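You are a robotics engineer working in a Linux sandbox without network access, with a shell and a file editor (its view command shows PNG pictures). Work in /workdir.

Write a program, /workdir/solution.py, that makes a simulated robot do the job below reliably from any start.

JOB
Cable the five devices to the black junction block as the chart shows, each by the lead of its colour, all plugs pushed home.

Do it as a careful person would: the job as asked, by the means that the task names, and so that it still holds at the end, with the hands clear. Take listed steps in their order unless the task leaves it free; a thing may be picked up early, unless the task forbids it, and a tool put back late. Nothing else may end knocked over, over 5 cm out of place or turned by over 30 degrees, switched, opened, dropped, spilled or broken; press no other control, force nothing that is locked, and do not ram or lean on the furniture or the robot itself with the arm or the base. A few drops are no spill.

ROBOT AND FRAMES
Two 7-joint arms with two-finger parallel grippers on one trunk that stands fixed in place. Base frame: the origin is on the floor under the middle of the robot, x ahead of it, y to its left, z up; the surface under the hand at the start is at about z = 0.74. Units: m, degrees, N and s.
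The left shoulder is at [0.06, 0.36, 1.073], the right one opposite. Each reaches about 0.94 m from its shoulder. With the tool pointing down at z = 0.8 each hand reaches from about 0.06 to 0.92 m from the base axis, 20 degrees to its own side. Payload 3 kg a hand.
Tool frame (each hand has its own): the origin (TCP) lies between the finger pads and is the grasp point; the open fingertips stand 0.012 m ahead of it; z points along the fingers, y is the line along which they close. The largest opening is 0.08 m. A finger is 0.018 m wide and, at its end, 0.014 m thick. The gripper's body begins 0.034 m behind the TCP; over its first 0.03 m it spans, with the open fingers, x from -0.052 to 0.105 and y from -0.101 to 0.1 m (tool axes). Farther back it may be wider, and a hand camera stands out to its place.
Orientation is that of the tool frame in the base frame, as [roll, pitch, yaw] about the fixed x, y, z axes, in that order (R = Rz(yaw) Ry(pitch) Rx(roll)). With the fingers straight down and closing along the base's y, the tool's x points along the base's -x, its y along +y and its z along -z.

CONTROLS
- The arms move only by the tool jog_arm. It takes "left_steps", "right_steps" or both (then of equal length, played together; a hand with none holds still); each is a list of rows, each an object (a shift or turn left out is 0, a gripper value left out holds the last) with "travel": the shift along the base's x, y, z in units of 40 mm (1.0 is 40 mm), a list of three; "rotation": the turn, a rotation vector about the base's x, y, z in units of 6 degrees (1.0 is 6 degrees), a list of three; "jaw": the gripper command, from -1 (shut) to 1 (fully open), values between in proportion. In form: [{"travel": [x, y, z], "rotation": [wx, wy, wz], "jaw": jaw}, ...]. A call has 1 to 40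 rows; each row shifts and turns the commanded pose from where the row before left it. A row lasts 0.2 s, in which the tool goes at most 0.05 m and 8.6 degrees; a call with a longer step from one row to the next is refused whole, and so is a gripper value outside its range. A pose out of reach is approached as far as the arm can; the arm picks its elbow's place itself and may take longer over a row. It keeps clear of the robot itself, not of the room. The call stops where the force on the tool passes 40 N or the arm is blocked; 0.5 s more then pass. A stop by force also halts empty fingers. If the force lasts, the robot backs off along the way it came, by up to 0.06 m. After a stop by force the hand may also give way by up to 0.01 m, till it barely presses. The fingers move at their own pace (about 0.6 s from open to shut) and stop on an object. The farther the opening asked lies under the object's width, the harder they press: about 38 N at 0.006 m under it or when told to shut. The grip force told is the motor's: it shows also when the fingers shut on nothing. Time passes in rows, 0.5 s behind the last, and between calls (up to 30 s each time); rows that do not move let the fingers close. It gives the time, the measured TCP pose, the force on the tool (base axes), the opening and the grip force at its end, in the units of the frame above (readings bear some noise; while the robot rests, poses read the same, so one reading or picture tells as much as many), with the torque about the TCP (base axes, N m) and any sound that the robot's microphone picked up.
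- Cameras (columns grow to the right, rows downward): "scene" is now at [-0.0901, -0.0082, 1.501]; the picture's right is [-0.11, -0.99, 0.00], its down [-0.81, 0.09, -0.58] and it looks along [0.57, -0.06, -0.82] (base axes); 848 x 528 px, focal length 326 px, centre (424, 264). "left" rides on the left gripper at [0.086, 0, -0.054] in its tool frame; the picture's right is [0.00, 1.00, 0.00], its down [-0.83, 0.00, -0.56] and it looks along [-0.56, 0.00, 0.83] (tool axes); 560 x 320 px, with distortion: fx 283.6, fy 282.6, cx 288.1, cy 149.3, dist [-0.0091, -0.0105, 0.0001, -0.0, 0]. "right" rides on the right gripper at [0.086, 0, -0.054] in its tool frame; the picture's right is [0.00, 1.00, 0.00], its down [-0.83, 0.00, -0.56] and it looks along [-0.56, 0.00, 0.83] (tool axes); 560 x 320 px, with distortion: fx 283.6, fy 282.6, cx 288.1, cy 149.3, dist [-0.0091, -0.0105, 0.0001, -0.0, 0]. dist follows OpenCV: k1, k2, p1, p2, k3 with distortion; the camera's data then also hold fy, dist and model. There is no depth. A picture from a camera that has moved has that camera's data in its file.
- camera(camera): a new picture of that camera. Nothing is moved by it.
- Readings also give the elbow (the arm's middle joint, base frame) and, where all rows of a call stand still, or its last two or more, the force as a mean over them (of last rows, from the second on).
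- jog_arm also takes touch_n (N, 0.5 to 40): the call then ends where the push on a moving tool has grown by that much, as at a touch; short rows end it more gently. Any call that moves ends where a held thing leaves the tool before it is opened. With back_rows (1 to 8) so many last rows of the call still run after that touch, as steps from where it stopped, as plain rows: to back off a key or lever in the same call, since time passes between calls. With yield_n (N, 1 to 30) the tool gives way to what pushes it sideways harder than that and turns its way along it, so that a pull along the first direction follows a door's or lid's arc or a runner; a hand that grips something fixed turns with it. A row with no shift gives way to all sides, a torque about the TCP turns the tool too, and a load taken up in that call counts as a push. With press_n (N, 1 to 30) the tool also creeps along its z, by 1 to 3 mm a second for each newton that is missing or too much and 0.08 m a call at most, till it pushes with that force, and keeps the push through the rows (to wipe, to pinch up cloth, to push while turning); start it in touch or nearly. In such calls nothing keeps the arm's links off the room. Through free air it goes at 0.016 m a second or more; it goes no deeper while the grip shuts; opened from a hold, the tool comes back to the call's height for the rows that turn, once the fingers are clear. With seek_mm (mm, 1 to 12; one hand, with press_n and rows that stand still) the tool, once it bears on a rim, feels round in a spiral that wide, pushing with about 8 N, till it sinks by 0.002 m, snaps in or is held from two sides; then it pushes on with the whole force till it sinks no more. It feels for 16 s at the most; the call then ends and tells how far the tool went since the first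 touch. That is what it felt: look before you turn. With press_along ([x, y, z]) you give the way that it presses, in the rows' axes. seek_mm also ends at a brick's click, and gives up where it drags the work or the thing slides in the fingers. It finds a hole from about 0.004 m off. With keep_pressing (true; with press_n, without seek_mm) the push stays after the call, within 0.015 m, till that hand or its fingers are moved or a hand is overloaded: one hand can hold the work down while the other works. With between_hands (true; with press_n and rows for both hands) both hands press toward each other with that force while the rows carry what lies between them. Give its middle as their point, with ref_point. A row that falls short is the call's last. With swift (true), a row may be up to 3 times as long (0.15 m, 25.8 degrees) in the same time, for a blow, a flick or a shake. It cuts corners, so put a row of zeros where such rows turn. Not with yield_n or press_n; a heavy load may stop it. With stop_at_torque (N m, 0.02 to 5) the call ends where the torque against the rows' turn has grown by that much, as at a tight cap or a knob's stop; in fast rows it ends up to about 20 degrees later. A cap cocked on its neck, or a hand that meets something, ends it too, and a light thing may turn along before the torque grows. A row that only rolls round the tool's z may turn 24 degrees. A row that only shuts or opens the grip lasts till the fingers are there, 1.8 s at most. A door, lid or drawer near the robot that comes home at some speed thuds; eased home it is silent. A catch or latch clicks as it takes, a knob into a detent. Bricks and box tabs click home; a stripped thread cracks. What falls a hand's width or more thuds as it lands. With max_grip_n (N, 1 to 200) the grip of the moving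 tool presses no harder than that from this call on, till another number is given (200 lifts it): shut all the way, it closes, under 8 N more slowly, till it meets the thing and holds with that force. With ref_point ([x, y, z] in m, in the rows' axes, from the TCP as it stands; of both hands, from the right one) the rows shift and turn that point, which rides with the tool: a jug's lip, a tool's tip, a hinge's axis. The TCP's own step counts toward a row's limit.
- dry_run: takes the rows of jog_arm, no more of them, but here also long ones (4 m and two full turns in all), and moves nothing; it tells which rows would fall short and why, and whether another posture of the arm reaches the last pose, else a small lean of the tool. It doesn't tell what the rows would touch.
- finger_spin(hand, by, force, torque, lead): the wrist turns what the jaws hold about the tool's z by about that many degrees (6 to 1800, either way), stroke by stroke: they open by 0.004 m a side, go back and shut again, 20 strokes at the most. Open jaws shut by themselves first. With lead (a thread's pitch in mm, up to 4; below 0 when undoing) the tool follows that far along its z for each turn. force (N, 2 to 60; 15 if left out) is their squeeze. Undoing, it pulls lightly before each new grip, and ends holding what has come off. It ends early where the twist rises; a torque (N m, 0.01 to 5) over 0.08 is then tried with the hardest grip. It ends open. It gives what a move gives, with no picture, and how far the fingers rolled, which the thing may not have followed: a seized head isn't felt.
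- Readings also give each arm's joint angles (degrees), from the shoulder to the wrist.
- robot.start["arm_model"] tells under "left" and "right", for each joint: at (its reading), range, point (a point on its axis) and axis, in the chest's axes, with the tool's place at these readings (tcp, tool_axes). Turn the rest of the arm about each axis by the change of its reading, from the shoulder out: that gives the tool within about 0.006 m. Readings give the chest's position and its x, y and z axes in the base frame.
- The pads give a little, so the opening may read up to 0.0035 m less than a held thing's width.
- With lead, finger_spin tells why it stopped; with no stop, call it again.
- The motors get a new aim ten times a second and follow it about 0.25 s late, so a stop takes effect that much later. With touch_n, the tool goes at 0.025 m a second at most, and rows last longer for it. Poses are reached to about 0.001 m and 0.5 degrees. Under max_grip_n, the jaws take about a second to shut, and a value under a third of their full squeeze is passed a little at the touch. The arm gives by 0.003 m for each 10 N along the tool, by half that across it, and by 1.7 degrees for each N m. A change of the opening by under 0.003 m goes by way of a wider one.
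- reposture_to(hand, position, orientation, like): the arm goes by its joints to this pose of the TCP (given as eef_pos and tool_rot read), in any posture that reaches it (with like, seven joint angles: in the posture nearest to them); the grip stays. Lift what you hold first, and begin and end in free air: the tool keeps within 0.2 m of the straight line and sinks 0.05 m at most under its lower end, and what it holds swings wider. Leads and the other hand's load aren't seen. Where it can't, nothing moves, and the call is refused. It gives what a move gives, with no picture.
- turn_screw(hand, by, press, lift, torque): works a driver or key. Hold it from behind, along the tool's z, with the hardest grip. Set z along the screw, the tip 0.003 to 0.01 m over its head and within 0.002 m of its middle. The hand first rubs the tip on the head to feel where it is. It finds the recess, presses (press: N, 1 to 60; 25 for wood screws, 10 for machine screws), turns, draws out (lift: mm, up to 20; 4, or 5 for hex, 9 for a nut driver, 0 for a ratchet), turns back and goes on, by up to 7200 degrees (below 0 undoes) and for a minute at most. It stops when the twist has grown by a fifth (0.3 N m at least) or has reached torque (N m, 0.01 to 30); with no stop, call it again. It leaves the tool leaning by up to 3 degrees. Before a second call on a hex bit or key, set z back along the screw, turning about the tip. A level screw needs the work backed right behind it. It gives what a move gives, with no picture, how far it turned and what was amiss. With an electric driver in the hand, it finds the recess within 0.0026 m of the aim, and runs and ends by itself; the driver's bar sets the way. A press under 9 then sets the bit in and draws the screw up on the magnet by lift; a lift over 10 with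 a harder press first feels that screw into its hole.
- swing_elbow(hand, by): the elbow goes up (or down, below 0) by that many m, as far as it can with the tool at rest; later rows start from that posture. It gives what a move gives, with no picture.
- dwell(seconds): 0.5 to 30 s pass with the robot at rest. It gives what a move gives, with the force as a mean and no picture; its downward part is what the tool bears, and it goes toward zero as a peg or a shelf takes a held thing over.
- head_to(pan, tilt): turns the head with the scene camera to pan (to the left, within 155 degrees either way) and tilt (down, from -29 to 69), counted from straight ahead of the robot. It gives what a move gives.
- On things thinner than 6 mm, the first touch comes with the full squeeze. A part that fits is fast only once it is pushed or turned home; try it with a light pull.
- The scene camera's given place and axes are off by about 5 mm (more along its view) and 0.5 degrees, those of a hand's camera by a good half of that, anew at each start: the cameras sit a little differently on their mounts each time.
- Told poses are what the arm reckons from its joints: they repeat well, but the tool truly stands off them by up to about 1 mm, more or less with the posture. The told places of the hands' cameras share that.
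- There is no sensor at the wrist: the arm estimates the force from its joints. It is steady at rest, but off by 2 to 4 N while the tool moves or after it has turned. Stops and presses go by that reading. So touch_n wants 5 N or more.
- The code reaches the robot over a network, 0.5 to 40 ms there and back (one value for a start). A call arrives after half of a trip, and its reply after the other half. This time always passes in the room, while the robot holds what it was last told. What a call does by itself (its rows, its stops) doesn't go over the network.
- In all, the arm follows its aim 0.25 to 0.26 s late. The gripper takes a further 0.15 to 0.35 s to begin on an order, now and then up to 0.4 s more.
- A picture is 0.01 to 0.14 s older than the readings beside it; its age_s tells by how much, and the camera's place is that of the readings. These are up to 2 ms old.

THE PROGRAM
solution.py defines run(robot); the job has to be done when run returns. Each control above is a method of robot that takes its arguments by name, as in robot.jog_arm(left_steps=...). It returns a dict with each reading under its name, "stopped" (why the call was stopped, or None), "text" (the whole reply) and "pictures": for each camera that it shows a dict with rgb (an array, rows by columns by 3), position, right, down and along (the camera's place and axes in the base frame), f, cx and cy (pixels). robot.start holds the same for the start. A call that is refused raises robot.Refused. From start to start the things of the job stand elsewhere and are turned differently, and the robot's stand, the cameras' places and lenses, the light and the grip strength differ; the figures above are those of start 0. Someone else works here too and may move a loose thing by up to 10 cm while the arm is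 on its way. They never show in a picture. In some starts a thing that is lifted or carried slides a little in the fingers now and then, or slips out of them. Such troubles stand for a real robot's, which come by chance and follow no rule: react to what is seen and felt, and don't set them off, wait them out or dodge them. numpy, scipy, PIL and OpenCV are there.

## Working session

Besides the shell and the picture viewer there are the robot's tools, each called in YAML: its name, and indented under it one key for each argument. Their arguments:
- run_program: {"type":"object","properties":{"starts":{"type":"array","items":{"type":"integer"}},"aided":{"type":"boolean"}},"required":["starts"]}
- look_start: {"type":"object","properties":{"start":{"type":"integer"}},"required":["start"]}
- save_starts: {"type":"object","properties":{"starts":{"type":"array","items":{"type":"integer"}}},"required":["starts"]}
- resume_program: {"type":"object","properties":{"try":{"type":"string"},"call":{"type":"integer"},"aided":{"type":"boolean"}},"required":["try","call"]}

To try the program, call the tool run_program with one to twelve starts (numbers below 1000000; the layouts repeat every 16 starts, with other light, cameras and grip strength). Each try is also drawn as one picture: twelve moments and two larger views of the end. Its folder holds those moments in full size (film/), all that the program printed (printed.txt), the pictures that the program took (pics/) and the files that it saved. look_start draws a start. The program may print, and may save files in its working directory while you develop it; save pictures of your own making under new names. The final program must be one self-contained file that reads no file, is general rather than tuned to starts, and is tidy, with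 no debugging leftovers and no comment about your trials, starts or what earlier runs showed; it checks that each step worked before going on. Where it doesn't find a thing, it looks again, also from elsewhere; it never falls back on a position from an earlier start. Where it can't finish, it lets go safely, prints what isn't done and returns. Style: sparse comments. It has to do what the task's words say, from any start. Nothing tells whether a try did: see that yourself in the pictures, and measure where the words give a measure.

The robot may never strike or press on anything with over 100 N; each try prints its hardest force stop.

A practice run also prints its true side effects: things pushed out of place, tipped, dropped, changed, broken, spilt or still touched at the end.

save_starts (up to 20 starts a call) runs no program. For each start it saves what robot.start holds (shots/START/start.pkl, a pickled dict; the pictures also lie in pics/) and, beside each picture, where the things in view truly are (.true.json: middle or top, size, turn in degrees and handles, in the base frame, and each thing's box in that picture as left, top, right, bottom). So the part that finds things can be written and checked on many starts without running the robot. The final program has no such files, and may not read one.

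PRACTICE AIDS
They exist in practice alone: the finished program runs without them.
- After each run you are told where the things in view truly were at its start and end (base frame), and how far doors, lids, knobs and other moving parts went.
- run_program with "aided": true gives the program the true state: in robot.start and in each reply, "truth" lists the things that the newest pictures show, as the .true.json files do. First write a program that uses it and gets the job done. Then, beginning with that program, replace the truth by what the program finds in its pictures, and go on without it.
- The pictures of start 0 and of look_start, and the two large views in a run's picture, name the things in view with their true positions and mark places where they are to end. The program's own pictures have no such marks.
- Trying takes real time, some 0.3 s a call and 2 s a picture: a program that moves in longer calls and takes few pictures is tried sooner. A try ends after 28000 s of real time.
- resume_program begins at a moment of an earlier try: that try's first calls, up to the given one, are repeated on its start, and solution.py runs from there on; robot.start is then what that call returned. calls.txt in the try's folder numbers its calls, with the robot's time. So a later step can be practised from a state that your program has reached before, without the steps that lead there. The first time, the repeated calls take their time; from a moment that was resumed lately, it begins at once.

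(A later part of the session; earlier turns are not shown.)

```bash
cd /workdir && cat src/b_plugs.py src/b_row.py src/b_mount.py src/b_chart.py
```

```text
TINTS = {"orange": (24, 0.76), "yellow": (46, 0.78), "green": (136, 0.56), "purple": (276, 0.5)}
COLOURS = (*TINTS, "black")
RADIUS = 0.0075
BENCH_DEPTH = 0.305


def colour_shares(relative):
    """How much each pixel, given relative to a neutral ground, is of each lead's colour."""
    hue, saturation, value = cv2.split(cv2.cvtColor(relative.astype(np.float32), cv2.COLOR_RGB2HSV))
    lit = np.clip((value - 0.35) / 0.2, 0, 1)
    off = {name: np.abs(wrap(hue - tint[0])) for name, tint in TINTS.items()}
    nearest = np.minimum(np.min(list(off.values()), 0), 35)
    shares = {name: lit * (off[name] == nearest) * np.clip(2.5 * saturation / tint[1] - 1, 0, 1) for name, tint in TINTS.items()}
    shares["black"] = np.clip((0.85 - value) / 0.3, 0, 1) * (1 - lit * np.clip(saturation / 0.2 - 1, 0, 1))
    return shares


class Plug:
    """A loose plug: the middle of its coloured body, and the way its tip points."""

    def __init__(self, colour, pos, yaw, score=1.0):
        self.colour, self.pos, self.yaw, self.score = colour, pos, yaw, score
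        self.way, self.left = heading(yaw), heading(yaw + 90)


def plug_pattern():
    """Sample points (mm along and across a plug), and their weights on its own colour and on black."""
    along, across = (a.ravel() for a in np.mgrid[-26.25:42:1.5, -11.25:12:1.5])
    wide = np.abs(across)

    def part(start, end, inner, outer):
        inside = (along > start) & (along < end) & (wide >= inner) & (wide < outer)
        return inside / inside.sum()

    own = (part(-13, 13, 0, 7.5) - 0.5 * part(-13, 13, 7.5, 12) - 0.5 * part(13, 22, 0, 4.5)
           + 0.4 * part(-27, -13, 0, 3) - 0.35 * part(-27, -13, 4.5, 9))
    black = 0.6 * part(24, 34, 0, 4.5) - 0.25 * part(26, 34, 6, 10.5) - 0.2 * part(35, 42, 0, 4.5)
    used = (own != 0) | (black != 0)
    return along[used], across[used], own[used] / 2, black[used] / 2


class Bench:
    """The bench seen from above in one picture, a pixel to the millimetre."""

    def __init__(self, view, row, depths, sides):
        self.view, self.row = view, row
        self.origin = row.at(depths[0], sides[0], TABLE + RADIUS)
        self.points = grid(self.origin, -row.ahead, row.left, *(np.arange(0, b - a, 0.001) for a, b in (depths, sides)))
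        self.rgb, seen = view.sample(self.points)
        depth = row.depth(self.points)
        self.seen = seen & (depth > 0.003) & (depth < BENCH_DEPTH)
        usual = np.median(self.rgb[self.seen], 0) if self.seen.any() else np.full(3, 128)
        ground = cv2.medianBlur(np.where(self.seen[..., None], self.rgb, usual).astype(np.uint8), 51)
        self.shares = {name: (share * self.seen).astype(np.float32) for name, share in colour_shares(self.rgb / (ground + 1.0)).items()}

    def pixel(self, points):
        offset = (points - self.origin) * 1000
        return np.stack([offset @ self.row.left, -offset @ self.row.ahead], -1).astype(np.float32)

    def read(self, image, points):
        uv = self.pixel(points)
        return cv2.remap(image, uv.reshape(-1, uv.shape[-2], 2), None, cv2.INTER_LINEAR).reshape(uv.shape[:-1])

    def fit(self, colour, pos):
        along, across, own, black = plug_pattern()
        yaw = 0.0
        for turns, shifts in ((np.arange(0, 360, 10), np.arange(-6, 7, 3)), (np.arange(-9, 10, 3), np.arange(-3, 4, 1)),
                              (np.arange(-2, 3, 1), np.arange(-1, 1.1, 0.5))):
            yaws = yaw + turns
            shapes = np.array([np.outer(along, heading(y)) + np.outer(across, heading(y + 90)) for y in yaws]) / 1000
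            places = pos + np.array([(x, y, 0) for x in shifts for y in shifts]) / 1000
            points = places[:, None, None] + shapes
            score = self.read(self.shares[colour], points) @ own + self.read(self.shares["black"], points) @ black
            i, j = np.unravel_index(score.argmax(), score.shape)
            pos, yaw = places[i], yaws[j]
        # The visible skin lies above the axis, and so seems shifted away from the camera.
        sight = pos - self.view.pos
        along = sight @ heading(yaw)
        return Plug(colour, pos - heading(yaw) * 0.7 * RADIUS * along / np.sqrt(sight @ sight - along ** 2), wrap(yaw), score.max())

    def plugs(self, colours=COLOURS):
        found = []
        for colour in colours:
            solid = cv2.filter2D(self.shares[colour], -1, disc(13) / disc(13).sum())
            solid = cv2.GaussianBlur(solid, (0, 0), 3)
            peaks = np.argwhere((solid == cv2.dilate(solid, disc(15))) & (solid > 0.5))
            found += [self.fit(colour, self.points[i, j]) for i, j in sorted(peaks, key=lambda p: -solid[tuple(p)])[:5]]
        return distinct(found)

    def cable(self, colour):
        """Points along a lead's cable, as plugs that point along it."""
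        mask = (self.shares[colour] > 0.6).astype(np.uint8)
        thick = cv2.distanceTransform(mask, cv2.DIST_L2, 3)
        down, right = np.gradient(cv2.GaussianBlur(mask.astype(np.float32), (0, 0), 1.5))
        normal = np.arctan2(*(cv2.GaussianBlur(part, (0, 0), 5) for part in (2 * down * right, right ** 2 - down ** 2))) / 2
        kept = []
        for i, j in np.argwhere((thick > 1.5) & (thick < 4.5) & (thick == cv2.dilate(thick, disc(7)))):
            sight = self.points[i, j] - self.view.pos
            pos = self.view.pos + sight * (TABLE + 0.0025 - self.view.pos[2]) / sight[2]
            if all(np.linalg.norm(pos - k.pos) > 0.015 for k in kept):
                kept.append(Plug(colour, pos, wrap(self.row.yaw + np.degrees(normal[i, j]))))
        return kept


def distinct(plugs):
    kept = []
    for plug in sorted(plugs, key=lambda p: -p.score):
        if plug.score > 0.45 and all(np.linalg.norm(plug.pos - k.pos) > (0.03 if k.colour == plug.colour else 0.012) for k in kept):
            kept.append(plug)
    return kept


PITCH = 0.046


class Row:
    """The upright plane of the devices' faces; `ahead` points into it."""

    def __init__(self, centre, yaw):
        self.centre = np.array([centre[0], centre[1], 0.0])
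        self.yaw = yaw
        self.ahead, self.left = heading(yaw), heading(yaw + 90)

    def at(self, depth, side, z):
        return self.centre - depth * self.ahead + side * self.left + z * UP

    def depth(self, points):
        return (self.centre - points) @ self.ahead

    def side(self, points):
        return (points - self.centre) @ self.left


def find_block(view):
    """The row, roughly, from the five white labels of the junction block."""
    best, row = 0.6, None
    rows, cols = np.arange(0.35, 0.9, PITCH / 16), np.arange(-0.5, 0.5, PITCH / 16)
    for yaw in np.arange(-15, 15.1, 1.5):
        points = grid((TABLE + 0.066) * UP, heading(yaw), heading(yaw + 90), rows, cols)
        light = np.log(view.sample(points)[0].mean(2) + 20)
        label, gap = box_mean(light, -2, 2, -3, 3), box_mean(light, -2, 2, -2, 2)
        label = label - np.maximum(np.roll(gap, -8, 1), np.roll(gap, 8, 1))
        five = [np.roll(label, 16 * k, 1) for k in range(-2, 3)]
        score = np.mean(five, 0) + np.min(five, 0)
        if score.max() > best:
            best, row = score.max(), Row(points[np.unravel_index(score.argmax(), score.shape)], yaw)
    return row


def find_rings(view, row):
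    """Points of the row's plane that the picture is round about."""
    px = 0.0005
    points = grid(row.at(0, row.side(view.pos), TABLE), UP, row.left, np.arange(0.008, 0.076, px), np.arange(-0.19, 0.19, px))
    rgb, seen = view.sample(points)
    tone = np.sqrt(rgb)
    radius = np.hypot(*np.mgrid[-24:25, -24:25])
    bands = [np.maximum(1 - np.abs(radius - r) / 2, 0) for r in range(8, 24, 2)]
    whole = sum(bands)
    mean = cv2.filter2D(tone, -1, whole / whole.sum())
    spread = (cv2.filter2D(tone ** 2, -1, whole / whole.sum()) - mean ** 2).sum(2)
    rings = sum(float(band.sum() / whole.sum()) * (cv2.filter2D(tone, -1, band / band.sum()) - mean) ** 2 for band in bands)
    inside = cv2.erode(seen.astype(np.uint8), disc(41), borderValue=0)
    score = rings.sum(2) / (spread + 0.15) * inside
    peaks = np.argwhere((score == cv2.dilate(score, np.ones((61, 61)))) & (score > 0.45))
    return [points[i, j] for i, j in peaks]


def meeting_point(rays):
    across = [np.eye(3) - np.outer(way, way) for _, way in rays]
    point = np.linalg.solve(sum(across), sum(a @ start for a, (start, _) in zip(across, rays)))
    return point, max(np.linalg.norm(a @ (point - start)) for a, (start, _) in zip(across, rays))


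def fit_row(views, row):
    """The row's plane as each hand measures it, from rings that it saw twice."""
    points = {}
    for hand, own in views.items():
        rings = [(view, point) for view in own for point in find_rings(view, row)]
        meetings = [meeting_point([(a.pos, unit(p - a.pos)), (b.pos, unit(q - b.pos))])
                    for (a, p), (b, q) in itertools.combinations(rings, 2) if a is not b and np.linalg.norm(p - q) < 0.03]
        points[hand] = np.array([p for p, miss in meetings if miss < 0.002 and abs(row.depth(p)) < 0.035])
        if len(points[hand]) < 3:
            return None
    pairs = [p - q for p, q in itertools.permutations(np.vstack(list(points.values())), 2) if row.side(p) - row.side(q) > 0.15]
    turned = Row(row.centre, np.median([yaw_of(pair) - 90 for pair in pairs]) if pairs else row.yaw)
    return {hand: Row(turned.at(np.median(turned.depth(own)), 0, 0), turned.yaw) for hand, own in points.items()}


class Socket:
    """A socket, where each hand sees it, and the picture of its label."""

    def __init__(self, sightings, row):
        slant = lambda view, point: abs(row.side(point) - row.side(view.pos)) + 0.05
        mean = lambda some: np.average([p for _, _, p in some], 0, [slant(v, p) ** -2 for _, v, p in some])
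        self.pos = mean(sightings)
        self.place = {hand: mean([s for s in sightings if s[0] == hand] or sightings) for hand in HANDS}
        self.side = row.side(self.pos)
        self.on_block = abs(self.side) < 2.6 * PITCH
        _, view, point = min(sightings, key=lambda s: slant(*s[1:]))
        half = 0.0105 if self.on_block else 0.0325
        patch = grid(point + 0.0245 * UP, -UP, -row.left, np.linspace(-0.0075, 0.0075, 31), np.arange(-half, half, 0.0005))
        self.label = view.sample(patch)[0].mean(2)
        self.face = grid(point, UP, row.left, *[np.arange(-0.011, 0.011, 0.0005)] * 2)
        self.empty, self.seen_from = view.sample(self.face)[0].mean(2), view.pos
        self.colour = None
        self.home = self.doubtful = False

    def looks_empty(self, views):
        view = min(views, key=lambda v: np.linalg.norm(v.pos - self.seen_from))
        now = view.sample(self.face)[0].mean(2)
        return cv2.matchTemplate(now, self.empty[3:-3, 3:-3], cv2.TM_CCOEFF_NORMED).max() > 0.85


def find_sockets(views, rows):
    sightings = [(hand, view, point) for hand, own in views.items() for view in own for point in find_rings(view, rows[hand])]
    height = np.median([point[2] for _, _, point in sightings])
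    row = rows["left"]
    sightings = sorted((s for s in sightings if abs(s[2][2] - height) < 0.004), key=lambda s: -row.side(s[2]))
    groups = []
    for sighting in sightings:
        if not groups or np.linalg.norm(groups[-1][-1][2] - sighting[2]) > 0.012:
            groups.append([])
        groups[-1].append(sighting)
    return [Socket(group, row) for group in groups]


PAD_OUTLINE = np.array([(396, 296), (512, 296), (590, 440), (578, 440), (518, 546), (428, 542), (406, 480), (416, 458),
                        (388, 434), (380, 380), (384, 344), (402, 336)]) / 1000
FINGER_OUTLINE = np.array([(355, 275), (585, 275), (690, 410), (1150, 700), (355, 700)]) / 1000
PAD_DEPTH = 0.083


def mount_error(views):
    """Where a hand's camera truly sits (in its own axes), from where it sees the open fingers' pads."""
    px, corner = 0.002, np.array([0.24, 0.16])
    shape = np.zeros((260, 240), np.uint8)
    cv2.fillPoly(shape, [np.round((PAD_OUTLINE - corner) / px).astype(np.int32)], 1)
    edges = lambda image: cv2.GaussianBlur(image, (0, 0), 1.5) - cv2.GaussianBlur(image, (0, 0), 4)
    outline = -edges(shape.astype(np.float32))[55:-55, 55:-55]
    seen = []
    for side in (1, -1):
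        planes = [grid(v.pos + v.axes[2], v.axes[1], side * v.axes[0], corner[1] + px * np.arange(260), corner[0] + px * np.arange(240)) for v in views]
        light = np.mean([np.log(v.sample(plane)[0].mean(2) + 15) for v, plane in zip(views, planes)], 0)
        match = cv2.matchTemplate(edges(light), outline, cv2.TM_CCORR)
        seen.append((np.array(np.unravel_index(match.argmax(), match.shape))[::-1] - 55) * px)
    middle = np.array([0.51, 0.43])
    wide, down = middle + np.mean(seen, 0)
    depth = PAD_DEPTH * middle[0] / wide
    return np.array([(seen[1][0] - seen[0][0]) / 2 * depth, middle[1] * PAD_DEPTH - down * depth, PAD_DEPTH - depth])


def correct(view, error):
    """Puts a hand's camera at its true place and marks the open fingers as hidden."""
    fingers = [view.pos + PAD_DEPTH * np.insert(FINGER_OUTLINE * [side, 1], 2, 1, 1) @ view.axes for side in (1, -1)]
    view.pos = view.pos + error @ view.axes
    for finger in fingers:
        cv2.fillPoly(view.hidden, [view.project(finger).astype(np.int32)], 1)
    return view


def find_bars(rgb):
    """The chart's five lines, as a mapping from (along a line, line number) to pixels."""
    paper = cv2.blur(cv2.morphologyEx(rgb, cv2.MORPH_CLOSE, np.ones((13, 13))), (7, 7))
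    ink = 1 - (rgb / (paper + 1.0)).min(2)
    strokes = cv2.morphologyEx((ink > 0.42).astype(np.uint8), cv2.MORPH_OPEN, np.ones((1, 9)))
    count, labels, stats, _ = cv2.connectedComponentsWithStats(strokes)
    bars = []
    for i in np.flatnonzero(stats[1:, cv2.CC_STAT_WIDTH] > 45) + 1:
        y, x = np.nonzero(labels == i)
        line = np.polyfit(x, y, 1)
        if np.std(y - np.polyval(line, x)) < 2.6 and len(x) > 2.2 * np.ptp(x):
            bars.append([(end, np.polyval(line, end)) for end in (x.min(), x.max())])
    bars.sort(key=lambda bar: bar[0][1] + bar[1][1])
    ladder = np.array([(end, k) for k in range(5) for end in (0, 1)], float)
    best, mapping = 3.0, None
    for five in itertools.combinations(bars[:16], 5):
        ends = np.reshape(five, (10, 2))
        length = np.linalg.norm(ends[1] - ends[0])
        if np.ptp(ends[::2, 0]) < 0.5 * length and 0.6 < np.linalg.norm(ends[8] - ends[0]) / length < 1.4:
            fit = cv2.findHomography(ladder, ends)[0]
            miss = np.abs(cv2.perspectiveTransform(ladder[None], fit)[0] - ends).mean() if fit is not None else np.inf
            if miss < best:
                best, mapping = miss, fit
    return mapping


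def writing(label):
    """A label's letters, cut out and freed of shadows."""
    flat = label / cv2.morphologyEx(label, cv2.MORPH_CLOSE, np.ones((9, 9)))
    stats = cv2.connectedComponentsWithStats((flat < 0.65).astype(np.uint8))[2][1:]
    letters = stats[(stats[:, 3] > 9) & (stats[:, 3] < 25) & (stats[:, 2] > 5)]
    if not len(letters):
        return flat
    top, bottom = int(np.median(letters[:, 1])), int(np.median(letters[:, 1] + letters[:, 3]))
    return flat[top:bottom, letters[:, 0].min():(letters[:, 0] + letters[:, 2]).max()]


def likeness(word, field):
    scores = [0.0]
    for height, stretch in itertools.product(range(12, 25), (0.88, 0.92, 0.96, 1.0, 1.04)):
        sized = cv2.resize(word, (int(stretch * height * word.shape[1] / word.shape[0]), height), interpolation=cv2.INTER_AREA)
        sized = cv2.GaussianBlur(np.pad(sized, 2, constant_values=1), (0, 0), 1.2)
        if sized.shape[1] <= field.shape[1]:
            scores.append(cv2.matchTemplate(field, sized, cv2.TM_CCOEFF_NORMED).max())
    return max(scores)


def read_chart(rgb, sockets):
    """For each colour the two sockets that the chart joins with it, or None if it isn't legible."""
    mapping = find_bars(rgb)
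    if mapping is None:
        return None

    def field(k, start, end, half):
        spots = grid(np.zeros(2), np.array([0, 1]), np.array([1, 0]), k + np.arange(-half, half, 0.025), np.arange(start, end, 0.0058))
        uv = cv2.perspectiveTransform(spots, mapping).astype(np.float32)
        return cv2.remap(rgb, uv, None, cv2.INTER_CUBIC).astype(np.float32)

    def assign(scores, least):
        picks = optimize.linear_sum_assignment(scores, maximize=True)
        return picks[1] if len(picks[1]) == 5 and np.min(np.array(scores)[picks]) > least else None

    tones = [np.median(field(k, 0.1, 0.9, 0.04), (0, 1)) / np.percentile(field(k, 0.1, 0.9, 0.5), 75, (0, 1)) for k in range(5)]
    shares = colour_shares(1.5 * np.array([tones]))
    colours = assign([[shares[name][0, k] for name in COLOURS] for k in range(5)], 0.25)
    ends = []
    for on_block, start, end in ((False, -0.64, 0.03), (True, 0.98, 1.32)):
        some = [s for s in sockets if s.on_block == on_block]
        fields = [field(k - 0.18, start, end, 0.45).mean(2) for k in range(5)]
        picks = assign([[likeness(writing(s.label), f) for s in some] for f in fields], 0.7)
        if picks is None or colours is None:
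            return None
        ends.append([some[i] for i in picks])
    return {COLOURS[c]: pair for c, *pair in zip(colours, *ends)}
```

run_program:
  starts: [2,9,10,13]

```text
start 2: the program ran to its end; ended at 164 s after 117 calls; force stops 0; side effects: none; picture: runs/012_start2/film.png
truly, at the start (base frame, m): orange lead middle [0.536, 0.067, 0.743]; orange plug middle [0.517, 0.337, 0.747], turned -177.0 degrees; orange plug middle [0.56, -0.203, 0.747], turned -177.0 degrees; green lead middle [0.369, -0.121, 0.743]; green plug middle [0.363, 0.151, 0.747], turned -179.0 degrees; green plug middle [0.376, -0.393, 0.747], turned -179.0 degrees; purple lead middle [0.436, -0.019, 0.743]; purple plug middle [0.43, 0.253, 0.747], turned -179.0 degrees; purple plug middle [0.44, -0.291, 0.747], turned -179.0 degrees; yellow lead middle [0.523, -0.107, 0.744]; yellow plug middle [0.546, 0.164, 0.747], turned 172.0 degrees; yellow plug middle [0.505, -0.379, 0.747], turned 176.0 degrees; black lead middle [0.493, -0.032, 0.743]; black plug middle [0.492, 0.24, 0.747], turned -180.0 degrees; black plug middle [0.494, -0.304, 0.747], turned -180.0 degrees; cabling chart middle [0.875, -0.101, 0.918], turned -98.0 degrees
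truly, at the end (base frame, m): orange lead middle [0.54, 0.066, 0.743]; orange plug middle [0.517, 0.337, 0.748], turned -178.0 degrees; orange plug middle [0.561, -0.205, 0.748], turned 177.0 degrees; green lead middle [0.368, -0.121, 0.743]; green plug middle [0.361, 0.151, 0.748], turned -179.0 degrees; green plug middle [0.374, -0.394, 0.748], turned -178.0 degrees; purple lead middle [0.409, -0.047, 0.743]; purple plug middle [0.43, 0.225, 0.748], turned 179.0 degrees; purple plug middle [0.386, -0.318, 0.748], turned 179.0 degrees; yellow lead middle [0.507, -0.089, 0.744]; yellow plug middle [0.544, 0.173, 0.748], turned -171.0 degrees; yellow plug middle [0.416, -0.344, 0.747], turned 165.0 degrees; black lead middle [0.418, -0.196, 0.754]; black plug middle [0.587, -0.092, 0.782], turned 90.0 degrees; black plug middle [0.389, -0.435, 0.748], turned 169.0 degrees

start 9: the program ran to its end; ended at 174 s after 129 calls; force stops 0; side effects: none; picture: runs/012_start9/film.png
truly, at the start (base frame, m): orange lead middle [0.487, 0.094, 0.744]; orange plug middle [0.466, 0.358, 0.747], turned 171.0 degrees; orange plug middle [0.523, -0.17, 0.747], turned 177.0 degrees; green lead middle [0.297, -0.105, 0.743]; green plug middle [0.276, 0.16, 0.747], turned 170.0 degrees; green plug middle [0.345, -0.37, 0.747], turned -179.0 degrees; purple lead middle [0.408, 0.048, 0.743]; purple plug middle [0.422, 0.32, 0.747], turned 177.0 degrees; purple plug middle [0.394, -0.223, 0.747], turned 177.0 degrees; yellow lead middle [0.491, -0.111, 0.743]; yellow plug middle [0.517, 0.159, 0.747], turned 176.0 degrees; yellow plug middle [0.475, -0.382, 0.747], turned 176.0 degrees; black lead middle [0.323, 0.01, 0.744]; black plug middle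 [0.299, 0.281, 0.747], turned -174.0 degrees; black plug middle [0.317, -0.261, 0.748], turned 170.0 degrees; cabling chart middle [0.829, 0.13, 0.918], turned -111.0 degrees
truly, at the end (base frame, m): orange lead middle [0.478, 0.092, 0.745]; orange plug middle [0.467, 0.362, 0.748], turned 175.0 degrees; orange plug middle [0.527, -0.175, 0.748], turned -169.0 degrees; green lead middle [0.297, -0.105, 0.743]; green plug middle [0.276, 0.16, 0.748], turned 170.0 degrees; green plug middle [0.346, -0.37, 0.748], turned -177.0 degrees; purple lead middle [0.399, 0.018, 0.744]; purple plug middle [0.427, 0.289, 0.748], turned 177.0 degrees; purple plug middle [0.334, -0.244, 0.751], turned 153.0 degrees; yellow lead middle [0.418, -0.101, 0.743]; yellow plug middle [0.485, 0.15, 0.748], turned 178.0 degrees; yellow plug middle [0.447, -0.332, 0.748], turned -133.0 degrees; black lead middle [0.322, 0.011, 0.744]; black plug middle [0.302, 0.282, 0.748], turned -174.0 degrees; black plug middle [0.303, -0.258, 0.748], turned 163.0 degrees

start 10: the program ran to its end; ended at 204 s after 140 calls; force stops 0; side effects: none; picture: runs/012_start10/film.png
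truly, at the start (base frame, m): orange lead middle [0.501, -0.045, 0.746]; orange plug middle [0.509, 0.228, 0.747], turned 176.0 degrees; orange plug middle [0.502, -0.317, 0.747], turned -179.0 degrees; green lead middle [0.305, 0.048, 0.743]; green plug middle [0.303, 0.32, 0.747], turned -180.0 degrees; green plug middle [0.307, -0.224, 0.747], turned -180.0 degrees; purple lead middle [0.375, -0.008, 0.743]; purple plug middle [0.396, 0.263, 0.747], turned 176.0 degrees; purple plug middle [0.354, -0.279, 0.747], turned 176.0 degrees; yellow lead middle [0.507, 0.059, 0.743]; yellow plug middle [0.527, 0.329, 0.747], turned 180.0 degrees; yellow plug middle [0.481, -0.211, 0.747], turned 178.0 degrees; black lead middle [0.414, 0.101, 0.743]; black plug middle [0.426, 0.373, 0.747], turned 178.0 degrees; black plug middle [0.403, -0.171, 0.747], turned 178.0 degrees; cabling chart middle [0.836, 0.113, 0.918], turned -79.0 degrees
truly, at the end (base frame, m): orange lead middle [0.492, -0.063, 0.744]; orange plug middle [0.511, 0.206, 0.748], turned 166.0 degrees; orange plug middle [0.507, -0.335, 0.748], turned -177.0 degrees; green lead middle [0.304, 0.048, 0.743]; green plug middle [0.303, 0.32, 0.748], turned -179.0 degrees; green plug middle [0.302, -0.224, 0.748], turned 179.0 degrees; purple lead middle [0.32, -0.024, 0.745]; purple plug middle [0.393, 0.238, 0.748], turned 163.0 degrees; purple plug middle [0.282, -0.291, 0.748], turned 177.0 degrees; yellow lead middle [0.478, 0.056, 0.746]; yellow plug middle [0.529, 0.322, 0.748], turned 173.0 degrees; yellow plug middle [0.412, -0.208, 0.749], turned 168.0 degrees; black lead middle [0.412, -0.003, 0.757]; black plug middle [0.537, 0.008, 0.783], turned 90.0 degrees; black plug middle [0.4,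 -0.187, 0.747], turned 143.0 degrees

start 13: the program ran to its end; ended at 227 s after 137 calls; force stops 10, the hardest at 40 N; side effects: none; picture: runs/012_start13/film.png
truly, at the start (base frame, m): orange lead middle [0.463, -0.017, 0.743]; orange plug middle [0.454, 0.255, 0.747], turned -179.0 degrees; orange plug middle [0.481, -0.288, 0.747], turned -175.0 degrees; green lead middle [0.359, -0.201, 0.743]; green plug middle [0.357, 0.071, 0.747], turned -179.0 degrees; green plug middle [0.362, -0.473, 0.747], turned -179.0 degrees; purple lead middle [0.544, -0.021, 0.743]; purple plug middle [0.5, 0.245, 0.747], turned -177.0 degrees; purple plug middle [0.568, -0.288, 0.747], turned 175.0 degrees; yellow lead middle [0.531, -0.176, 0.744]; yellow plug middle [0.548, 0.094, 0.747], turned -178.0 degrees; yellow plug middle [0.523, -0.446, 0.747], turned -177.0 degrees; black lead middle [0.437, -0.191, 0.743]; black plug middle [0.405, 0.079, 0.747], turned -173.0 degrees; black plug middle [0.475, -0.461, 0.747], turned -171.0 degrees
truly, at the end (base frame, m): orange lead middle [0.468, 0.093, 0.751]; orange plug middle [0.451, 0.332, 0.748], turned -163.0 degrees; orange plug middle [0.587, -0.004, 0.782], turned -90.0 degrees; green lead middle [0.359, -0.201, 0.743]; green plug middle [0.357, 0.071, 0.747], turned -179.0 degrees; green plug middle [0.362, -0.473, 0.747], turned -179.0 degrees; purple lead middle [0.532, -0.048, 0.743]; purple plug middle [0.503, 0.222, 0.748], turned -168.0 degrees; purple plug middle [0.546, -0.319, 0.748], turned -179.0 degrees; yellow lead middle [0.47, -0.111, 0.744]; yellow plug middle [0.425, 0.157, 0.748], turned -172.0 degrees; yellow plug middle [0.504, -0.381, 0.748], turned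 -173.0 degrees; black lead middle [0.426, -0.179, 0.743]; black plug middle [0.405, 0.092, 0.748], turned -178.0 degrees; black plug middle [0.471, -0.448, 0.748], turned -169.0 degrees
```

```bash
cd /workdir && for s in 2 9 10 13; do echo == $s; cut -c1-230 runs/012_start$s/log.txt; done
```

```text
== 2
layout True [0.605 0.006 0.   ] {'left': array([0.4, 0.5, 1.4]), 'right': array([-0.5, -0.2, -1.7])} 12.8
T19 survey v9 or(89,326,92|0.89) or(46,-203,-88|0.83) gr(243,141,91|0.84) gr(228,-393,-88|0.79) pu(175,242,91|0.88) pu(164,-291,-89|0.85) ye(99,-378,-94|0.86) ye(60,154,83|0.85) bl(114,229,89|0.87) bl(110,-303,-90|0.70)
PINCH 0.0112 0 20 12 dz 0.0001 [True] 0.0352 True 0.0352 None
PINCH 0.0095 0 20 12 dz -0.0003 [True] 0.0554 True 0.0554 None
    move ['right'] {'step': 0.04} SHORT None stopped in row 2 (right hand): the held thing left the tool; the commanded pose is now the measured one 
PINCH 0.008 0 20 12 dz -0.0003 [True] 0.055 False 0.0433 stopped in row 2 (
PINCH 0.0092 5 20 12 dz 0.0000 [True] 0.0454 True 0.0454 None
PINCH 0.0078 5 20 12 dz 0.0002 [True] 0.0554 True 0.0554 None
PINCH 0.0095 0 20 30 dz -0.0004 [True] 0.0549 True 0.0549 None
PINCH 0.0095 0 30 12 dz -0.0002 [True] 0.0554 True 0.0554 None
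PINCH 0.0085 5 30 12 dz -0.0000 [True] 0.0454 True 0.0454 None
T102 survey v19 or(89,326,92|0.88) or(45,-203,-88|0.83) gr(243,142,92|0.84) gr(228,-393,-88|0.82) pu(176,215,88|0.90) pu(128,-314,-80|0.69) ye(60,155,83|0.85) ye(99,-378,-94|0.85) bl(114,230,89|0.86) bl(258,648,8|0.65)
    move ['right'] {'step': 0.008, 'touch_n': 6} SHORT None stopped in row 3 (right hand): the force on the tool changed by as much as was asked; the commanded pose now l 
    move ['right'] {'step': 0.008, 'touch_n': 9} SHORT None stopped in row 1 (right hand): the force on the tool changed by as much as was asked; the commanded pose now l 
  take True w 0.0034 z0.7564
    move ['right'] {'step': 0.008, 'touch_n': 6} SHORT None stopped in row 1 (right hand): the force on the tool changed by as much as was asked; the commanded pose now l 
  put True d0.155 u-0.181 z0.7562
  tugged yellow -0.307
T117 survey v21 or(89,325,92|0.89) or(45,-206,-94|0.83) gr(243,140,91|0.85) gr(229,-394,-88|0.81) pu(176,213,88|0.89) pu(215,-319,-96|0.75) ye(185,-339,-91|0.86) ye(62,161,102|0.82) bl(114,238,95|0.89) bl(196,-280,-92|0.70)
  choose ('left', 'black', 'd0.114 u0.238', 'to -0.099', 'final', 95, 0.3)
  close v22 ('off', array([ 1.8, -0.9,  0. ]), 0.76, 'final', 20, 'z0.7592', 0.3)
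  take True w 0.0135 z0.7598
  push True [-0.3  0.3 -1.8] w 0.0133 snap stopped in row 10 (left hand): the force on the tool changed by as muc [ 65.  46. -23. 104.   5.  20.  46.]
T136 survey v24 or(89,326,92|0.89) or(44,-204,-94|0.83) gr(245,142,91|0.84) gr(230,-392,-88|0.69) pu(176,214,89|0.89) pu(217,-318,-93|0.77) ye(186,-344,-105|0.83) ye(61,163,99|0.80) bl(214,-434,-101|0.80)
  check_row v30 []
  take True w 0.0139 z0.7880
    HEARD pop jog_arm
  push True [ 0.6 -0.2 -0.1] w 0.0138 snap stopped in row 5 (right hand): it sank and bears again, or is held fro [-85. -64. 119. 121.  89.  34. -23.]
  retested black -0.099 True False
end 163.8 Counter({'snap': 2, 'pop': 0})
== 9
layout True [0.554 0.049 0.   ] {'left': array([ 1.9,  0.5, -6.1]), 'right': array([ 1.4,  0.6, -2.3])} 11.4
T17 survey v9 or(89,301,81|0.86) or(33,-217,-94|0.85) gr(211,-414,-89|0.86) gr(279,103,80|0.84) pu(132,262,87|0.87) pu(162,-269,-93|0.86) ye(81,-427,-93|0.88) ye(36,101,88|0.82) bl(255,224,96|0.90) bl(237,-305,-102|0.84)
    move ['right'] {'step': 0.04} SHORT None None 
PINCH 0.0112 0 20 12 dz 0.0002 [True] 0.0354 False 0.0354 None
    move ['right'] {} SHORT None None [(array([ 0.345, -0.227,  0.795]), array([ -68.,   35.,   74.,  165., -119.,   38.,  117.]))]
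    move ['right'] {'step': 0.04} SHORT None stopped in row 3 (right hand): the held thing left the tool; the commanded pose is now the measured one 
PINCH 0.0095 0 20 12 dz 0.0001 [True] 0.0119 False 0.0003 stopped in row 3 (
    move ['right'] {} SHORT None None [(array([ 0.346, -0.234,  0.842]), array([-78., -37.,  91., 161., -96., -33., 119.]))]
    move ['right'] {'step': 0.008, 'touch_n': 6} SHORT None None 
    move ['right'] {'step': 0.008, 'touch_n': 9} SHORT None None 
    move ['right'] {'step': 0.04} SHORT None None 
PINCH 0.008 0 20 12 dz 0.0811 [True] 0.0 False 0.0 None
    move ['right'] {} SHORT None None [(array([ 0.346, -0.235,  0.842]), array([-78., -37.,  91., 161., -95., -33., 118.]))]
    move ['right'] {'step': 0.008, 'touch_n': 6} SHORT None None 
    move ['right'] {'step': 0.008, 'touch_n': 9} SHORT None None 
    move ['right'] {'step': 0.04} SHORT None None 
PINCH 0.0092 5 20 12 dz 0.0797 [True] 0.0 False 0.0 None
    move ['right'] {} SHORT None None [(array([ 0.346, -0.235,  0.842]), array([-78., -37.,  91., 161., -96., -33., 118.]))]
    move ['right'] {'step': 0.008, 'touch_n': 6} SHORT None None 
    move ['right'] {'step': 0.008, 'touch_n': 9} SHORT None None 
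    move ['right'] {'step': 0.04} SHORT None None 
PINCH 0.0078 5 20 12 dz 0.0811 [True] 0.0 False 0.0 None
    move ['right'] {} SHORT None None [(array([ 0.346, -0.235,  0.842]), array([-78., -37.,  91., 161., -96., -33., 118.]))]
    move ['right'] {'step': 0.008, 'touch_n': 6} SHORT None None 
    move ['right'] {'step': 0.008, 'touch_n': 9} SHORT None None 
    move ['right'] {'step': 0.04} SHORT None None 
PINCH 0.0095 0 20 30 dz 0.0794 [True] 0.0 False 0.0 None
    move ['right'] {} SHORT None None [(array([ 0.346, -0.235,  0.842]), array([-78., -37.,  91., 161., -96., -33., 118.]))]
    move ['right'] {'step': 0.008, 'touch_n': 6} SHORT None None 
    move ['right'] {'step': 0.008, 'touch_n': 9} SHORT None None 
    move ['right'] {'step': 0.04} SHORT None None 
PINCH 0.0095 0 30 12 dz 0.0807 [True] 0.0 False 0.0 None
    move ['right'] {} SHORT None None [(array([ 0.346, -0.235,  0.842]), array([-78., -37.,  91., 161., -96., -33., 118.]))]
    move ['right'] {'step': 0.008, 'touch_n': 6} SHORT None None 
    move ['right'] {'step': 0.008, 'touch_n': 9} SHORT None None 
    move ['right'] {'step': 0.04} SHORT None None 
PINCH 0.0085 5 30 12 dz 0.0817 [True] 0.0 False 0.0 None
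    reposture left True [  1. -34.   1. 151.   1.  77.   1.] 106.5
    move ['right'] {} SHORT None None [(array([ 0.345, -0.236,  0.846]), array([-77., -37.,  89., 161., -96., -33., 119.]))]
    reposture right True [ 17. -30.   0. 149.   5.  76.  15.] 111.4
T111 survey v19 or(89,301,81|0.87) or(33,-216,-94|0.83) gr(211,-415,-87|0.86) gr(280,103,80|0.84) pu(128,230,87|0.87) pu(220,-290,-114|0.77) ye(81,-427,-94|0.89) ye(36,101,87|0.81) bl(252,225,95|0.90) bl(251,-303,-107|0.78)
    move ['right'] {'step': 0.008, 'touch_n': 6} SHORT None stopped in row 3 (right hand): the force on the tool changed by as much as was asked; the commanded pose now l 
  take True w 0.0035 z0.7532
  put True d0.175 u-0.313 z0.7545
  tugged yellow -0.300
T124 survey v21 or(89,301,81|0.87) or(33,-221,-88|0.85) gr(211,-414,-87|0.86) gr(279,104,80|0.83) pu(128,230,87|0.88) pu(220,-289,-115|0.83) ye(119,-369,-42|0.88) ye(36,82,83|0.82) bl(252,224,96|0.90) bl(251,-303,-107|0.77)
  choose ('left', 'yellow', 'd0.036 u0.082', 'to -0.000', 'ends', -7, 1.88)
  close v22 ('off', array([-1. ,  1.9,  0. ]), 0.79, 'ends', 26, 'z0.7609', 1.89)
  take True w 0.0554 z0.7608
    move ['left'] {'step': 0.03} SHORT None stopped in row 3 (left hand): the held thing left the tool; the commanded pose is now the measured one 
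    move ['left'] {'step': 0.03} SHORT None None 
  put False d0.172 u0.120 z0.7818
    reposture left True [  1. -34.   1. 151.   1.  77.   1.] 146.1
T146 survey v24 or(89,302,82|0.87) or(32,-222,-87|0.86) gr(211,-415,-87|0.86) gr(279,104,80|0.84) pu(127,231,87|0.87) pu(219,-289,-112|0.82) ye(117,-372,-44|0.88) ye(40,83,82|0.80) bl(252,225,96|0.90) bl(251,-303,-107|0.79)
  choose ('left', 'yellow', 'd0.040 u0.083', 'to -0.000', 'ends', -8, 2.39)
  close v25 ('off', array([-1.,  2.,  0.]), 0.79, 'ends', 20, 'z0.7613', 2.39)
  take True w 0.0554 z0.7617
    move ['left'] {'step': 0.03} SHORT None stopped in row 4 (left hand): the held thing left the tool; the commanded pose is now the measured one 
  put False d0.166 u0.132 z0.7710
T164 survey v27 or(88,304,85|0.86) or(30,-220,-79|0.84) gr(211,-415,-87|0.86) gr(279,104,80|0.84) pu(127,231,87|0.87) pu(219,-289,-112|0.82) ye(114,-379,-44|0.88) ye(68,92,89|0.85) bl(252,225,95|0.90) bl(251,-303,-107|0.80)
  check_row v33 []
end 173.9 Counter()
== 10
layout True [0.554 0.098 0.   ] {'left': array([-0.7,  0. , -0.3]), 'right': array([-3.8,  0.7, -2.3])} 12.0
T18 survey v9 or(54,-411,-89|0.85) or(47,121,86|0.84) gr(253,213,90|0.87) gr(249,-318,-90|0.86) pu(160,156,86|0.87) pu(201,-374,-94|0.85) ye(29,221,90|0.82) ye(75,-305,-93|0.79) bl(130,265,88|0.89) bl(153,-266,-92|0.86)
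    move ['right'] {'step': 0.04} SHORT None None 
PINCH 0.0112 0 20 12 dz -0.0002 [True] 0.0355 False 0.0355 None
    move ['right'] {'step': 0.04} SHORT None stopped in row 3 (right hand): the held thing left the tool; the commanded pose is now the measured one 
PINCH 0.0095 0 20 12 dz -0.0009 [True] 0.0103 False 0.0 stopped in row 3 (
    move ['right'] {} SHORT None None [(array([ 0.298, -0.287,  0.84 ]), array([-118.,    4.,  164.,  175.,   98.,  -12.,  -39.]))]
    move ['right'] {'step': 0.008, 'touch_n': 6} SHORT None None 
    move ['right'] {'step': 0.008, 'touch_n': 9} SHORT None None 
    move ['right'] {'step': 0.04} SHORT None None 
PINCH 0.008 0 20 12 dz 0.0785 [True] 0.0092 False 0.0 None
    move ['right'] {'step': 0.04} SHORT None None 
PINCH 0.0092 5 20 12 dz 0.0001 [True] 0.0454 False 0.0454 None
    move ['right'] {} SHORT None None [(array([ 0.278, -0.288,  0.796]), array([-127.,   -2.,  150.,  169.,  165.,   11., -155.]))]
    move ['right'] {'step': 0.008, 'touch_n': 6} SHORT None None 
    move ['right'] {'step': 0.008, 'touch_n': 9} SHORT None None 
    move ['right'] {'step': 0.04} SHORT None None 
PINCH 0.0078 5 20 12 dz 0.0356 [True] 0.0 False 0.0 None
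    move ['right'] {} SHORT None None [(array([ 0.278, -0.288,  0.797]), array([-127.,   -2.,  150.,  169.,  165.,   11., -155.]))]
    move ['right'] {'step': 0.008, 'touch_n': 6} SHORT None None 
    move ['right'] {'step': 0.008, 'touch_n': 9} SHORT None None 
    move ['right'] {'step': 0.04} SHORT None None 
PINCH 0.0095 0 20 30 dz 0.0350 [True] 0.0 False 0.0 None
    move ['right'] {} SHORT None None [(array([ 0.279, -0.289,  0.846]), array([-142.,    7.,  165.,  166.,  165.,   -7., -149.]))]
    move ['right'] {'step': 0.008, 'touch_n': 6} SHORT None None 
    move ['right'] {'step': 0.008, 'touch_n': 9} SHORT None None 
    move ['right'] {'step': 0.04} SHORT None None 
PINCH 0.0095 0 30 12 dz 0.0738 [True] 0.0 False 0.0 None
    move ['right'] {} SHORT None None [(array([ 0.278, -0.289,  0.848]), array([-120.,    7.,  160.,  169.,  132.,  -12.,  -93.]))]
    move ['right'] {'step': 0.008, 'touch_n': 6} SHORT None None 
    move ['right'] {'step': 0.008, 'touch_n': 9} SHORT None None 
    move ['right'] {'step': 0.04} SHORT None None 
PINCH 0.0085 5 30 12 dz 0.0860 [True] 0.0 False 0.0 None
    reposture left True [ -9. -33.   2. 151.  -0.  77.  -7.] 114.2
    move ['right'] {} SHORT None None [(array([ 0.307, -0.259,  0.916]), array([ -94.,   10.,  122.,  150.,  164.,  -33., -137.]))]
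    reposture right True [ 23. -27.   1. 146.   7.  75.  21.] 119.6
T120 survey v19 or(55,-410,-89|0.85) or(47,121,87|0.83) gr(252,213,90|0.86) gr(255,-318,-90|0.85) pu(164,131,76|0.87) pu(276,-384,-90|0.87) ye(29,221,90|0.83) ye(76,-305,-92|0.80) bl(154,-265,-93|0.88) bl(129,265,87|0.88)
    move ['right'] {'step': 0.008, 'touch_n': 6} SHORT None stopped in row 3 (right hand): the force on the tool changed by as much as was asked; the commanded pose now l 
    move ['right'] {'step': 0.008, 'touch_n': 9} SHORT None stopped in row 1 (right hand): the force on the tool changed by as much as was asked; the commanded pose now l 
  take True w 0.0025 z0.7592
    move ['right'] {'step': 0.008, 'touch_n': 6} SHORT None stopped in row 1 (right hand): the force on the tool changed by as much as was asked; the commanded pose now l 
  put True d0.172 u-0.207 z0.7571
  tugged yellow -0.300
    reposture right True [ 23. -27.   1. 146.   7.  74.  21.] 140.5
T140 survey v21 or(44,98,74|0.81) or(50,-428,-88|0.69) gr(252,213,90|0.87) gr(255,-318,-90|0.84) pu(164,131,76|0.87) pu(276,-384,-90|0.86) ye(133,-266,-62|0.86) ye(24,206,95|0.81) bl(128,274,87|0.89) bl(154,-257,-96|0.65)
  choose ('left', 'yellow', 'd0.024 u0.206', 'to -0.000', 'ends', 5, 1.88)
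  close v22 ('off', array([1. , 1.9, 0. ]), 0.77, 'ends', 26, 'z0.7609', 1.87)
  take True w 0.0552 z0.7609
    move ['left'] {'step': 0.03} SHORT None stopped in row 3 (left hand): the held thing left the tool; the commanded pose is now the measured one 
    move ['left'] {'step': 0.03} SHORT None None 
    move ['left'] {'step': 0.008, 'touch_n': 6} SHORT None None 
    move ['left'] {'step': 0.008, 'touch_n': 9} SHORT None None 
  put True d0.082 u0.281 z0.7681
T160 survey v24 or(50,-428,-88|0.83) or(44,98,74|0.78) gr(252,213,90|0.85) gr(255,-318,-90|0.85) pu(276,-384,-90|0.87) pu(164,131,76|0.85) ye(135,-271,-66|0.88) ye(27,208,94|0.82) bl(128,274,87|0.88) bl(155,-257,-95|0.70)
  choose ('left', 'black', 'd0.128 u0.274', 'to -0.092', 'final', 87, 0.0)
  close v25 ('off', array([1.3, 2.4, 0. ]), 0.68, 'final', 20, 'z0.7556', 0.0)
  take True w 0.0137 z0.7548
  push True [-1.2  1.7 -0.7] w 0.0134 snap stopped in row 9 (left hand): the force on the tool changed by as much [-79. -59. 124. 120.  76.  28.  -4.]
T179 survey v27 or(50,-428,-87|0.85) or(47,99,78|0.73) gr(253,213,91|0.87) gr(255,-318,-91|0.85) pu(165,131,73|0.87) pu(274,-385,-92|0.86) ye(144,-302,-100|0.89) ye(27,215,83|0.82) bl(154,-282,-126|0.65)
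  check_row v33 []
  take True w 0.0137 z0.7884
    HEARD pop jog_arm
  push True [-0.   0.4  0.4] w 0.0134 snap stopped in row 5 (right hand): it sank and bears again, or is held fro [ 33.  33.   3. 121. -53.  16.  85.]
  retested black -0.092 True False
end 203.7 Counter({'snap': 2, 'pop': 0})
== 13
layout True [ 0.606 -0.049  0.   ] {'left': array([0.3, 1.3, 8.5]), 'right': array([-0.3,  1.3, -1.3])} 11.3
T16 survey v9 or(125,-235,-86|0.90) or(152,298,91|0.88) gr(243,-419,-89|0.85) gr(250,115,90|0.82) pu(37,-235,-96|0.86) pu(106,288,94|0.86) ye(82,-392,-87|0.85) ye(58,137,92|0.84) bl(200,122,97|0.87) bl(131,-406,-81|0.85)
PINCH 0.0112 0 20 12 dz 0.0004 [True] 0.0 True 0.0 None
    move ['right'] {} SHORT None stopped in row 4 (right hand): the force on the tool passed its limit at 40 N (the readings are from after the [(array([ 0.586, -0.313,  0.792]), array([  1.,  28.,  -3., 139., -37.,  -8.,  29.]))]
    move ['right'] {'step': 0.008, 'touch_n': 6} SHORT None stopped in row 2 (right hand): the force on the tool changed by as much as was asked; the commanded pose now l 
    move ['right'] {'step': 0.008, 'touch_n': 9} SHORT None stopped in row 2 (right hand): the force on the tool changed by as much as was asked; the commanded pose now l 
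    move ['right'] {'step': 0.04} SHORT None stopped in row 6 (right hand): the force on the tool passed its limit at 40 N (the readings are from after the 
PINCH 0.0095 0 20 12 dz 0.0296 [True] 0.0 False 0.0 stopped in row 6 (
    move ['right'] {} SHORT None stopped in row 3 (right hand): the force on the tool passed its limit at 40 N (the readings are from after the [(array([ 0.587, -0.314,  0.828]), array([-14.,  22.,  13., 139., -37.,   4.,  27.]))]
    move ['right'] {'step': 0.008, 'touch_n': 6} SHORT None stopped in row 6 (right hand): the force on the tool changed by as much as was asked; the commanded pose now l 
    move ['right'] {'step': 0.008, 'touch_n': 9} SHORT None stopped in row 2 (right hand): the force on the tool changed by as much as was asked; the commanded pose now l 
    move ['right'] {'step': 0.04} SHORT None stopped in row 6 (right hand): the force on the tool passed its limit at 40 N (the readings are from after the 
PINCH 0.008 0 20 12 dz 0.0318 [True] 0.0 False 0.0 stopped in row 6 (
    move ['right'] {} SHORT None stopped in row 4 (right hand): the force on the tool passed its limit at 40 N (the readings are from after the [(array([ 0.586, -0.314,  0.794]), array([-13.,  28.,  10., 140., -31.,  -8.,  20.]))]
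    move ['right'] {'step': 0.008, 'touch_n': 6} SHORT None stopped in row 1 (right hand): the force on the tool changed by as much as was asked; the commanded pose now l 
    move ['right'] {'step': 0.008, 'touch_n': 9} SHORT None stopped in row 2 (right hand): the force on the tool changed by as much as was asked; the commanded pose now l 
    move ['right'] {'step': 0.04} SHORT None stopped in row 6 (right hand): the force on the tool passed its limit at 40 N (the readings are from after the 
PINCH 0.0092 5 20 12 dz 0.0316 [True] 0.0 False 0.0 stopped in row 6 (
    move ['right'] {} SHORT None stopped in row 4 (right hand): the force on the tool passed its limit at 40 N (the readings are from after the [(array([ 0.588, -0.312,  0.832]), array([-27.,  23.,  26., 139., -32.,   7.,  21.]))]
    move ['right'] {'step': 0.008, 'touch_n': 6} SHORT None stopped in row 6 (right hand): the force on the tool changed by as much as was asked; the commanded pose now l 
    move ['right'] {'step': 0.008, 'touch_n': 9} SHORT None stopped in row 2 (right hand): the force on the tool changed by as much as was asked; the commanded pose now l 
    move ['right'] {'step': 0.04} SHORT None stopped in row 6 (right hand): the force on the tool passed its limit at 40 N (the readings are from after the 
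PINCH 0.0078 5 20 12 dz 0.0347 [True] 0.0 False 0.0139 stopped in row 6 (
    move ['right'] {} SHORT None stopped in row 3 (right hand): the force on the tool passed its limit at 40 N (the readings are from after the [(array([ 0.588, -0.312,  0.83 ]), array([-22.,  23.,  19., 138., -47.,   6.,  34.]))]
    move ['right'] {'step': 0.008, 'touch_n': 6} SHORT None stopped in row 2 (right hand): the force on the tool changed by as much as was asked; the commanded pose now l 
    move ['right'] {'step': 0.008, 'touch_n': 9} SHORT None stopped in row 2 (right hand): the force on the tool changed by as much as was asked; the commanded pose now l 
    move ['right'] {'step': 0.04} SHORT None stopped in row 6 (right hand): the force on the tool passed its limit at 40 N (the readings are from after the 
PINCH 0.0095 0 20 30 dz 0.0673 [True] 0.0 False 0.0 stopped in row 6 (
    move ['right'] {'step': 0.04} SHORT None None 
PINCH 0.0095 0 30 12 dz -0.0001 [True] 0.0552 False 0.0552 None
PINCH 0.0085 5 30 12 dz -0.0002 [True] 0.0453 True 0.0453 None
    reposture right True [  1. -23.   0. 143.   1.  75.   1.] 132.9
T133 survey v19 or(125,-234,-86|0.90) or(152,298,91|0.89) gr(242,-418,-89|0.85) gr(250,115,91|0.83) pu(101,265,102|0.87) pu(72,-264,-91|0.86) ye(85,-393,-87|0.85) ye(56,137,81|0.83) bl(200,122,97|0.87) bl(130,-406,-81|0.84)
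  take True w 0.0034 z0.7533
    move ['right'] {'step': 0.008, 'touch_n': 6} SHORT None stopped in row 1 (right hand): the force on the tool changed by as much as was asked; the commanded pose now l 
  put True d0.172 u-0.313 z0.7574
  tugged yellow -0.303
T148 survey v21 or(155,310,89|0.89) or(167,-210,-116|0.83) gr(243,-418,-89|0.85) gr(250,115,91|0.82) pu(102,264,102|0.88) pu(60,-265,-90|0.86) ye(49,146,90|0.84) ye(131,-352,-63|0.83) bl(201,133,96|0.87) bl(136,-392,-79|0.83)
  choose ('left', 'yellow', 'd0.049 u0.146', 'to -0.001', 'ends', 0, 1.72)
  close v22 ('off', array([1.5, 1. , 0. ]), 0.84, 'ends', 12, 'z0.7608', 1.72)
  take True w 0.0459 z0.7632
    move ['left'] {'step': 0.008, 'touch_n': 6} SHORT None stopped in row 2 (left hand): the force on the tool changed by as much as was asked; the commanded pose now li 
  put True d0.187 u0.208 z0.7636
T164 survey v24 or(154,319,92|0.88) or(166,-210,-93|0.82) gr(243,-418,-89|0.85) gr(250,115,90|0.82) pu(102,265,102|0.88) pu(60,-265,-90|0.86) ye(188,193,96|0.90) ye(103,-328,-82|0.87) bl(201,133,96|0.87) bl(135,-393,-78|0.84)
  choose ('right', 'orange', 'd0.166 u-0.210', 'to 0.045', 'final', -93, 0.0)
  close v25 ('off', array([-0.4, -3.9,  0. ]), 0.81, 'final', 20, 'z0.7556', 0.0)
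  take True w 0.0136 z0.7553
  push True [ 1.7 -0.  -3.5] w 0.0136 snap stopped in row 5 (right hand): it sank and bears again, or is held fro [ 60.  40. -23. 118.   7.  10.  37.]
T194 survey v27 or(153,373,106|0.87) gr(243,-418,-89|0.85) gr(250,115,90|0.82) pu(60,-264,-89|0.88) pu(101,264,102|0.85) ye(180,200,98|0.89) ye(102,-326,-83|0.88) bl(201,134,93|0.87) bl(136,-392,-78|0.85)
  check_row v33 []
    reposture left True [ 18. -21.  -3. 141.   3.  74.  14.] 208.6
  take True w 0.0136 z0.7896
    HEARD pop jog_arm
  push True [ 0.3 -0.6 -0.2] w 0.0136 snap stopped in row 5 (left hand): it sank and bears again, or is held from [ 37.  37.  -3. 115. -38.  15.  70.]
  retested orange 0.045 True False
end 226.8 Counter({'snap': 2, 'pop': 0})
```

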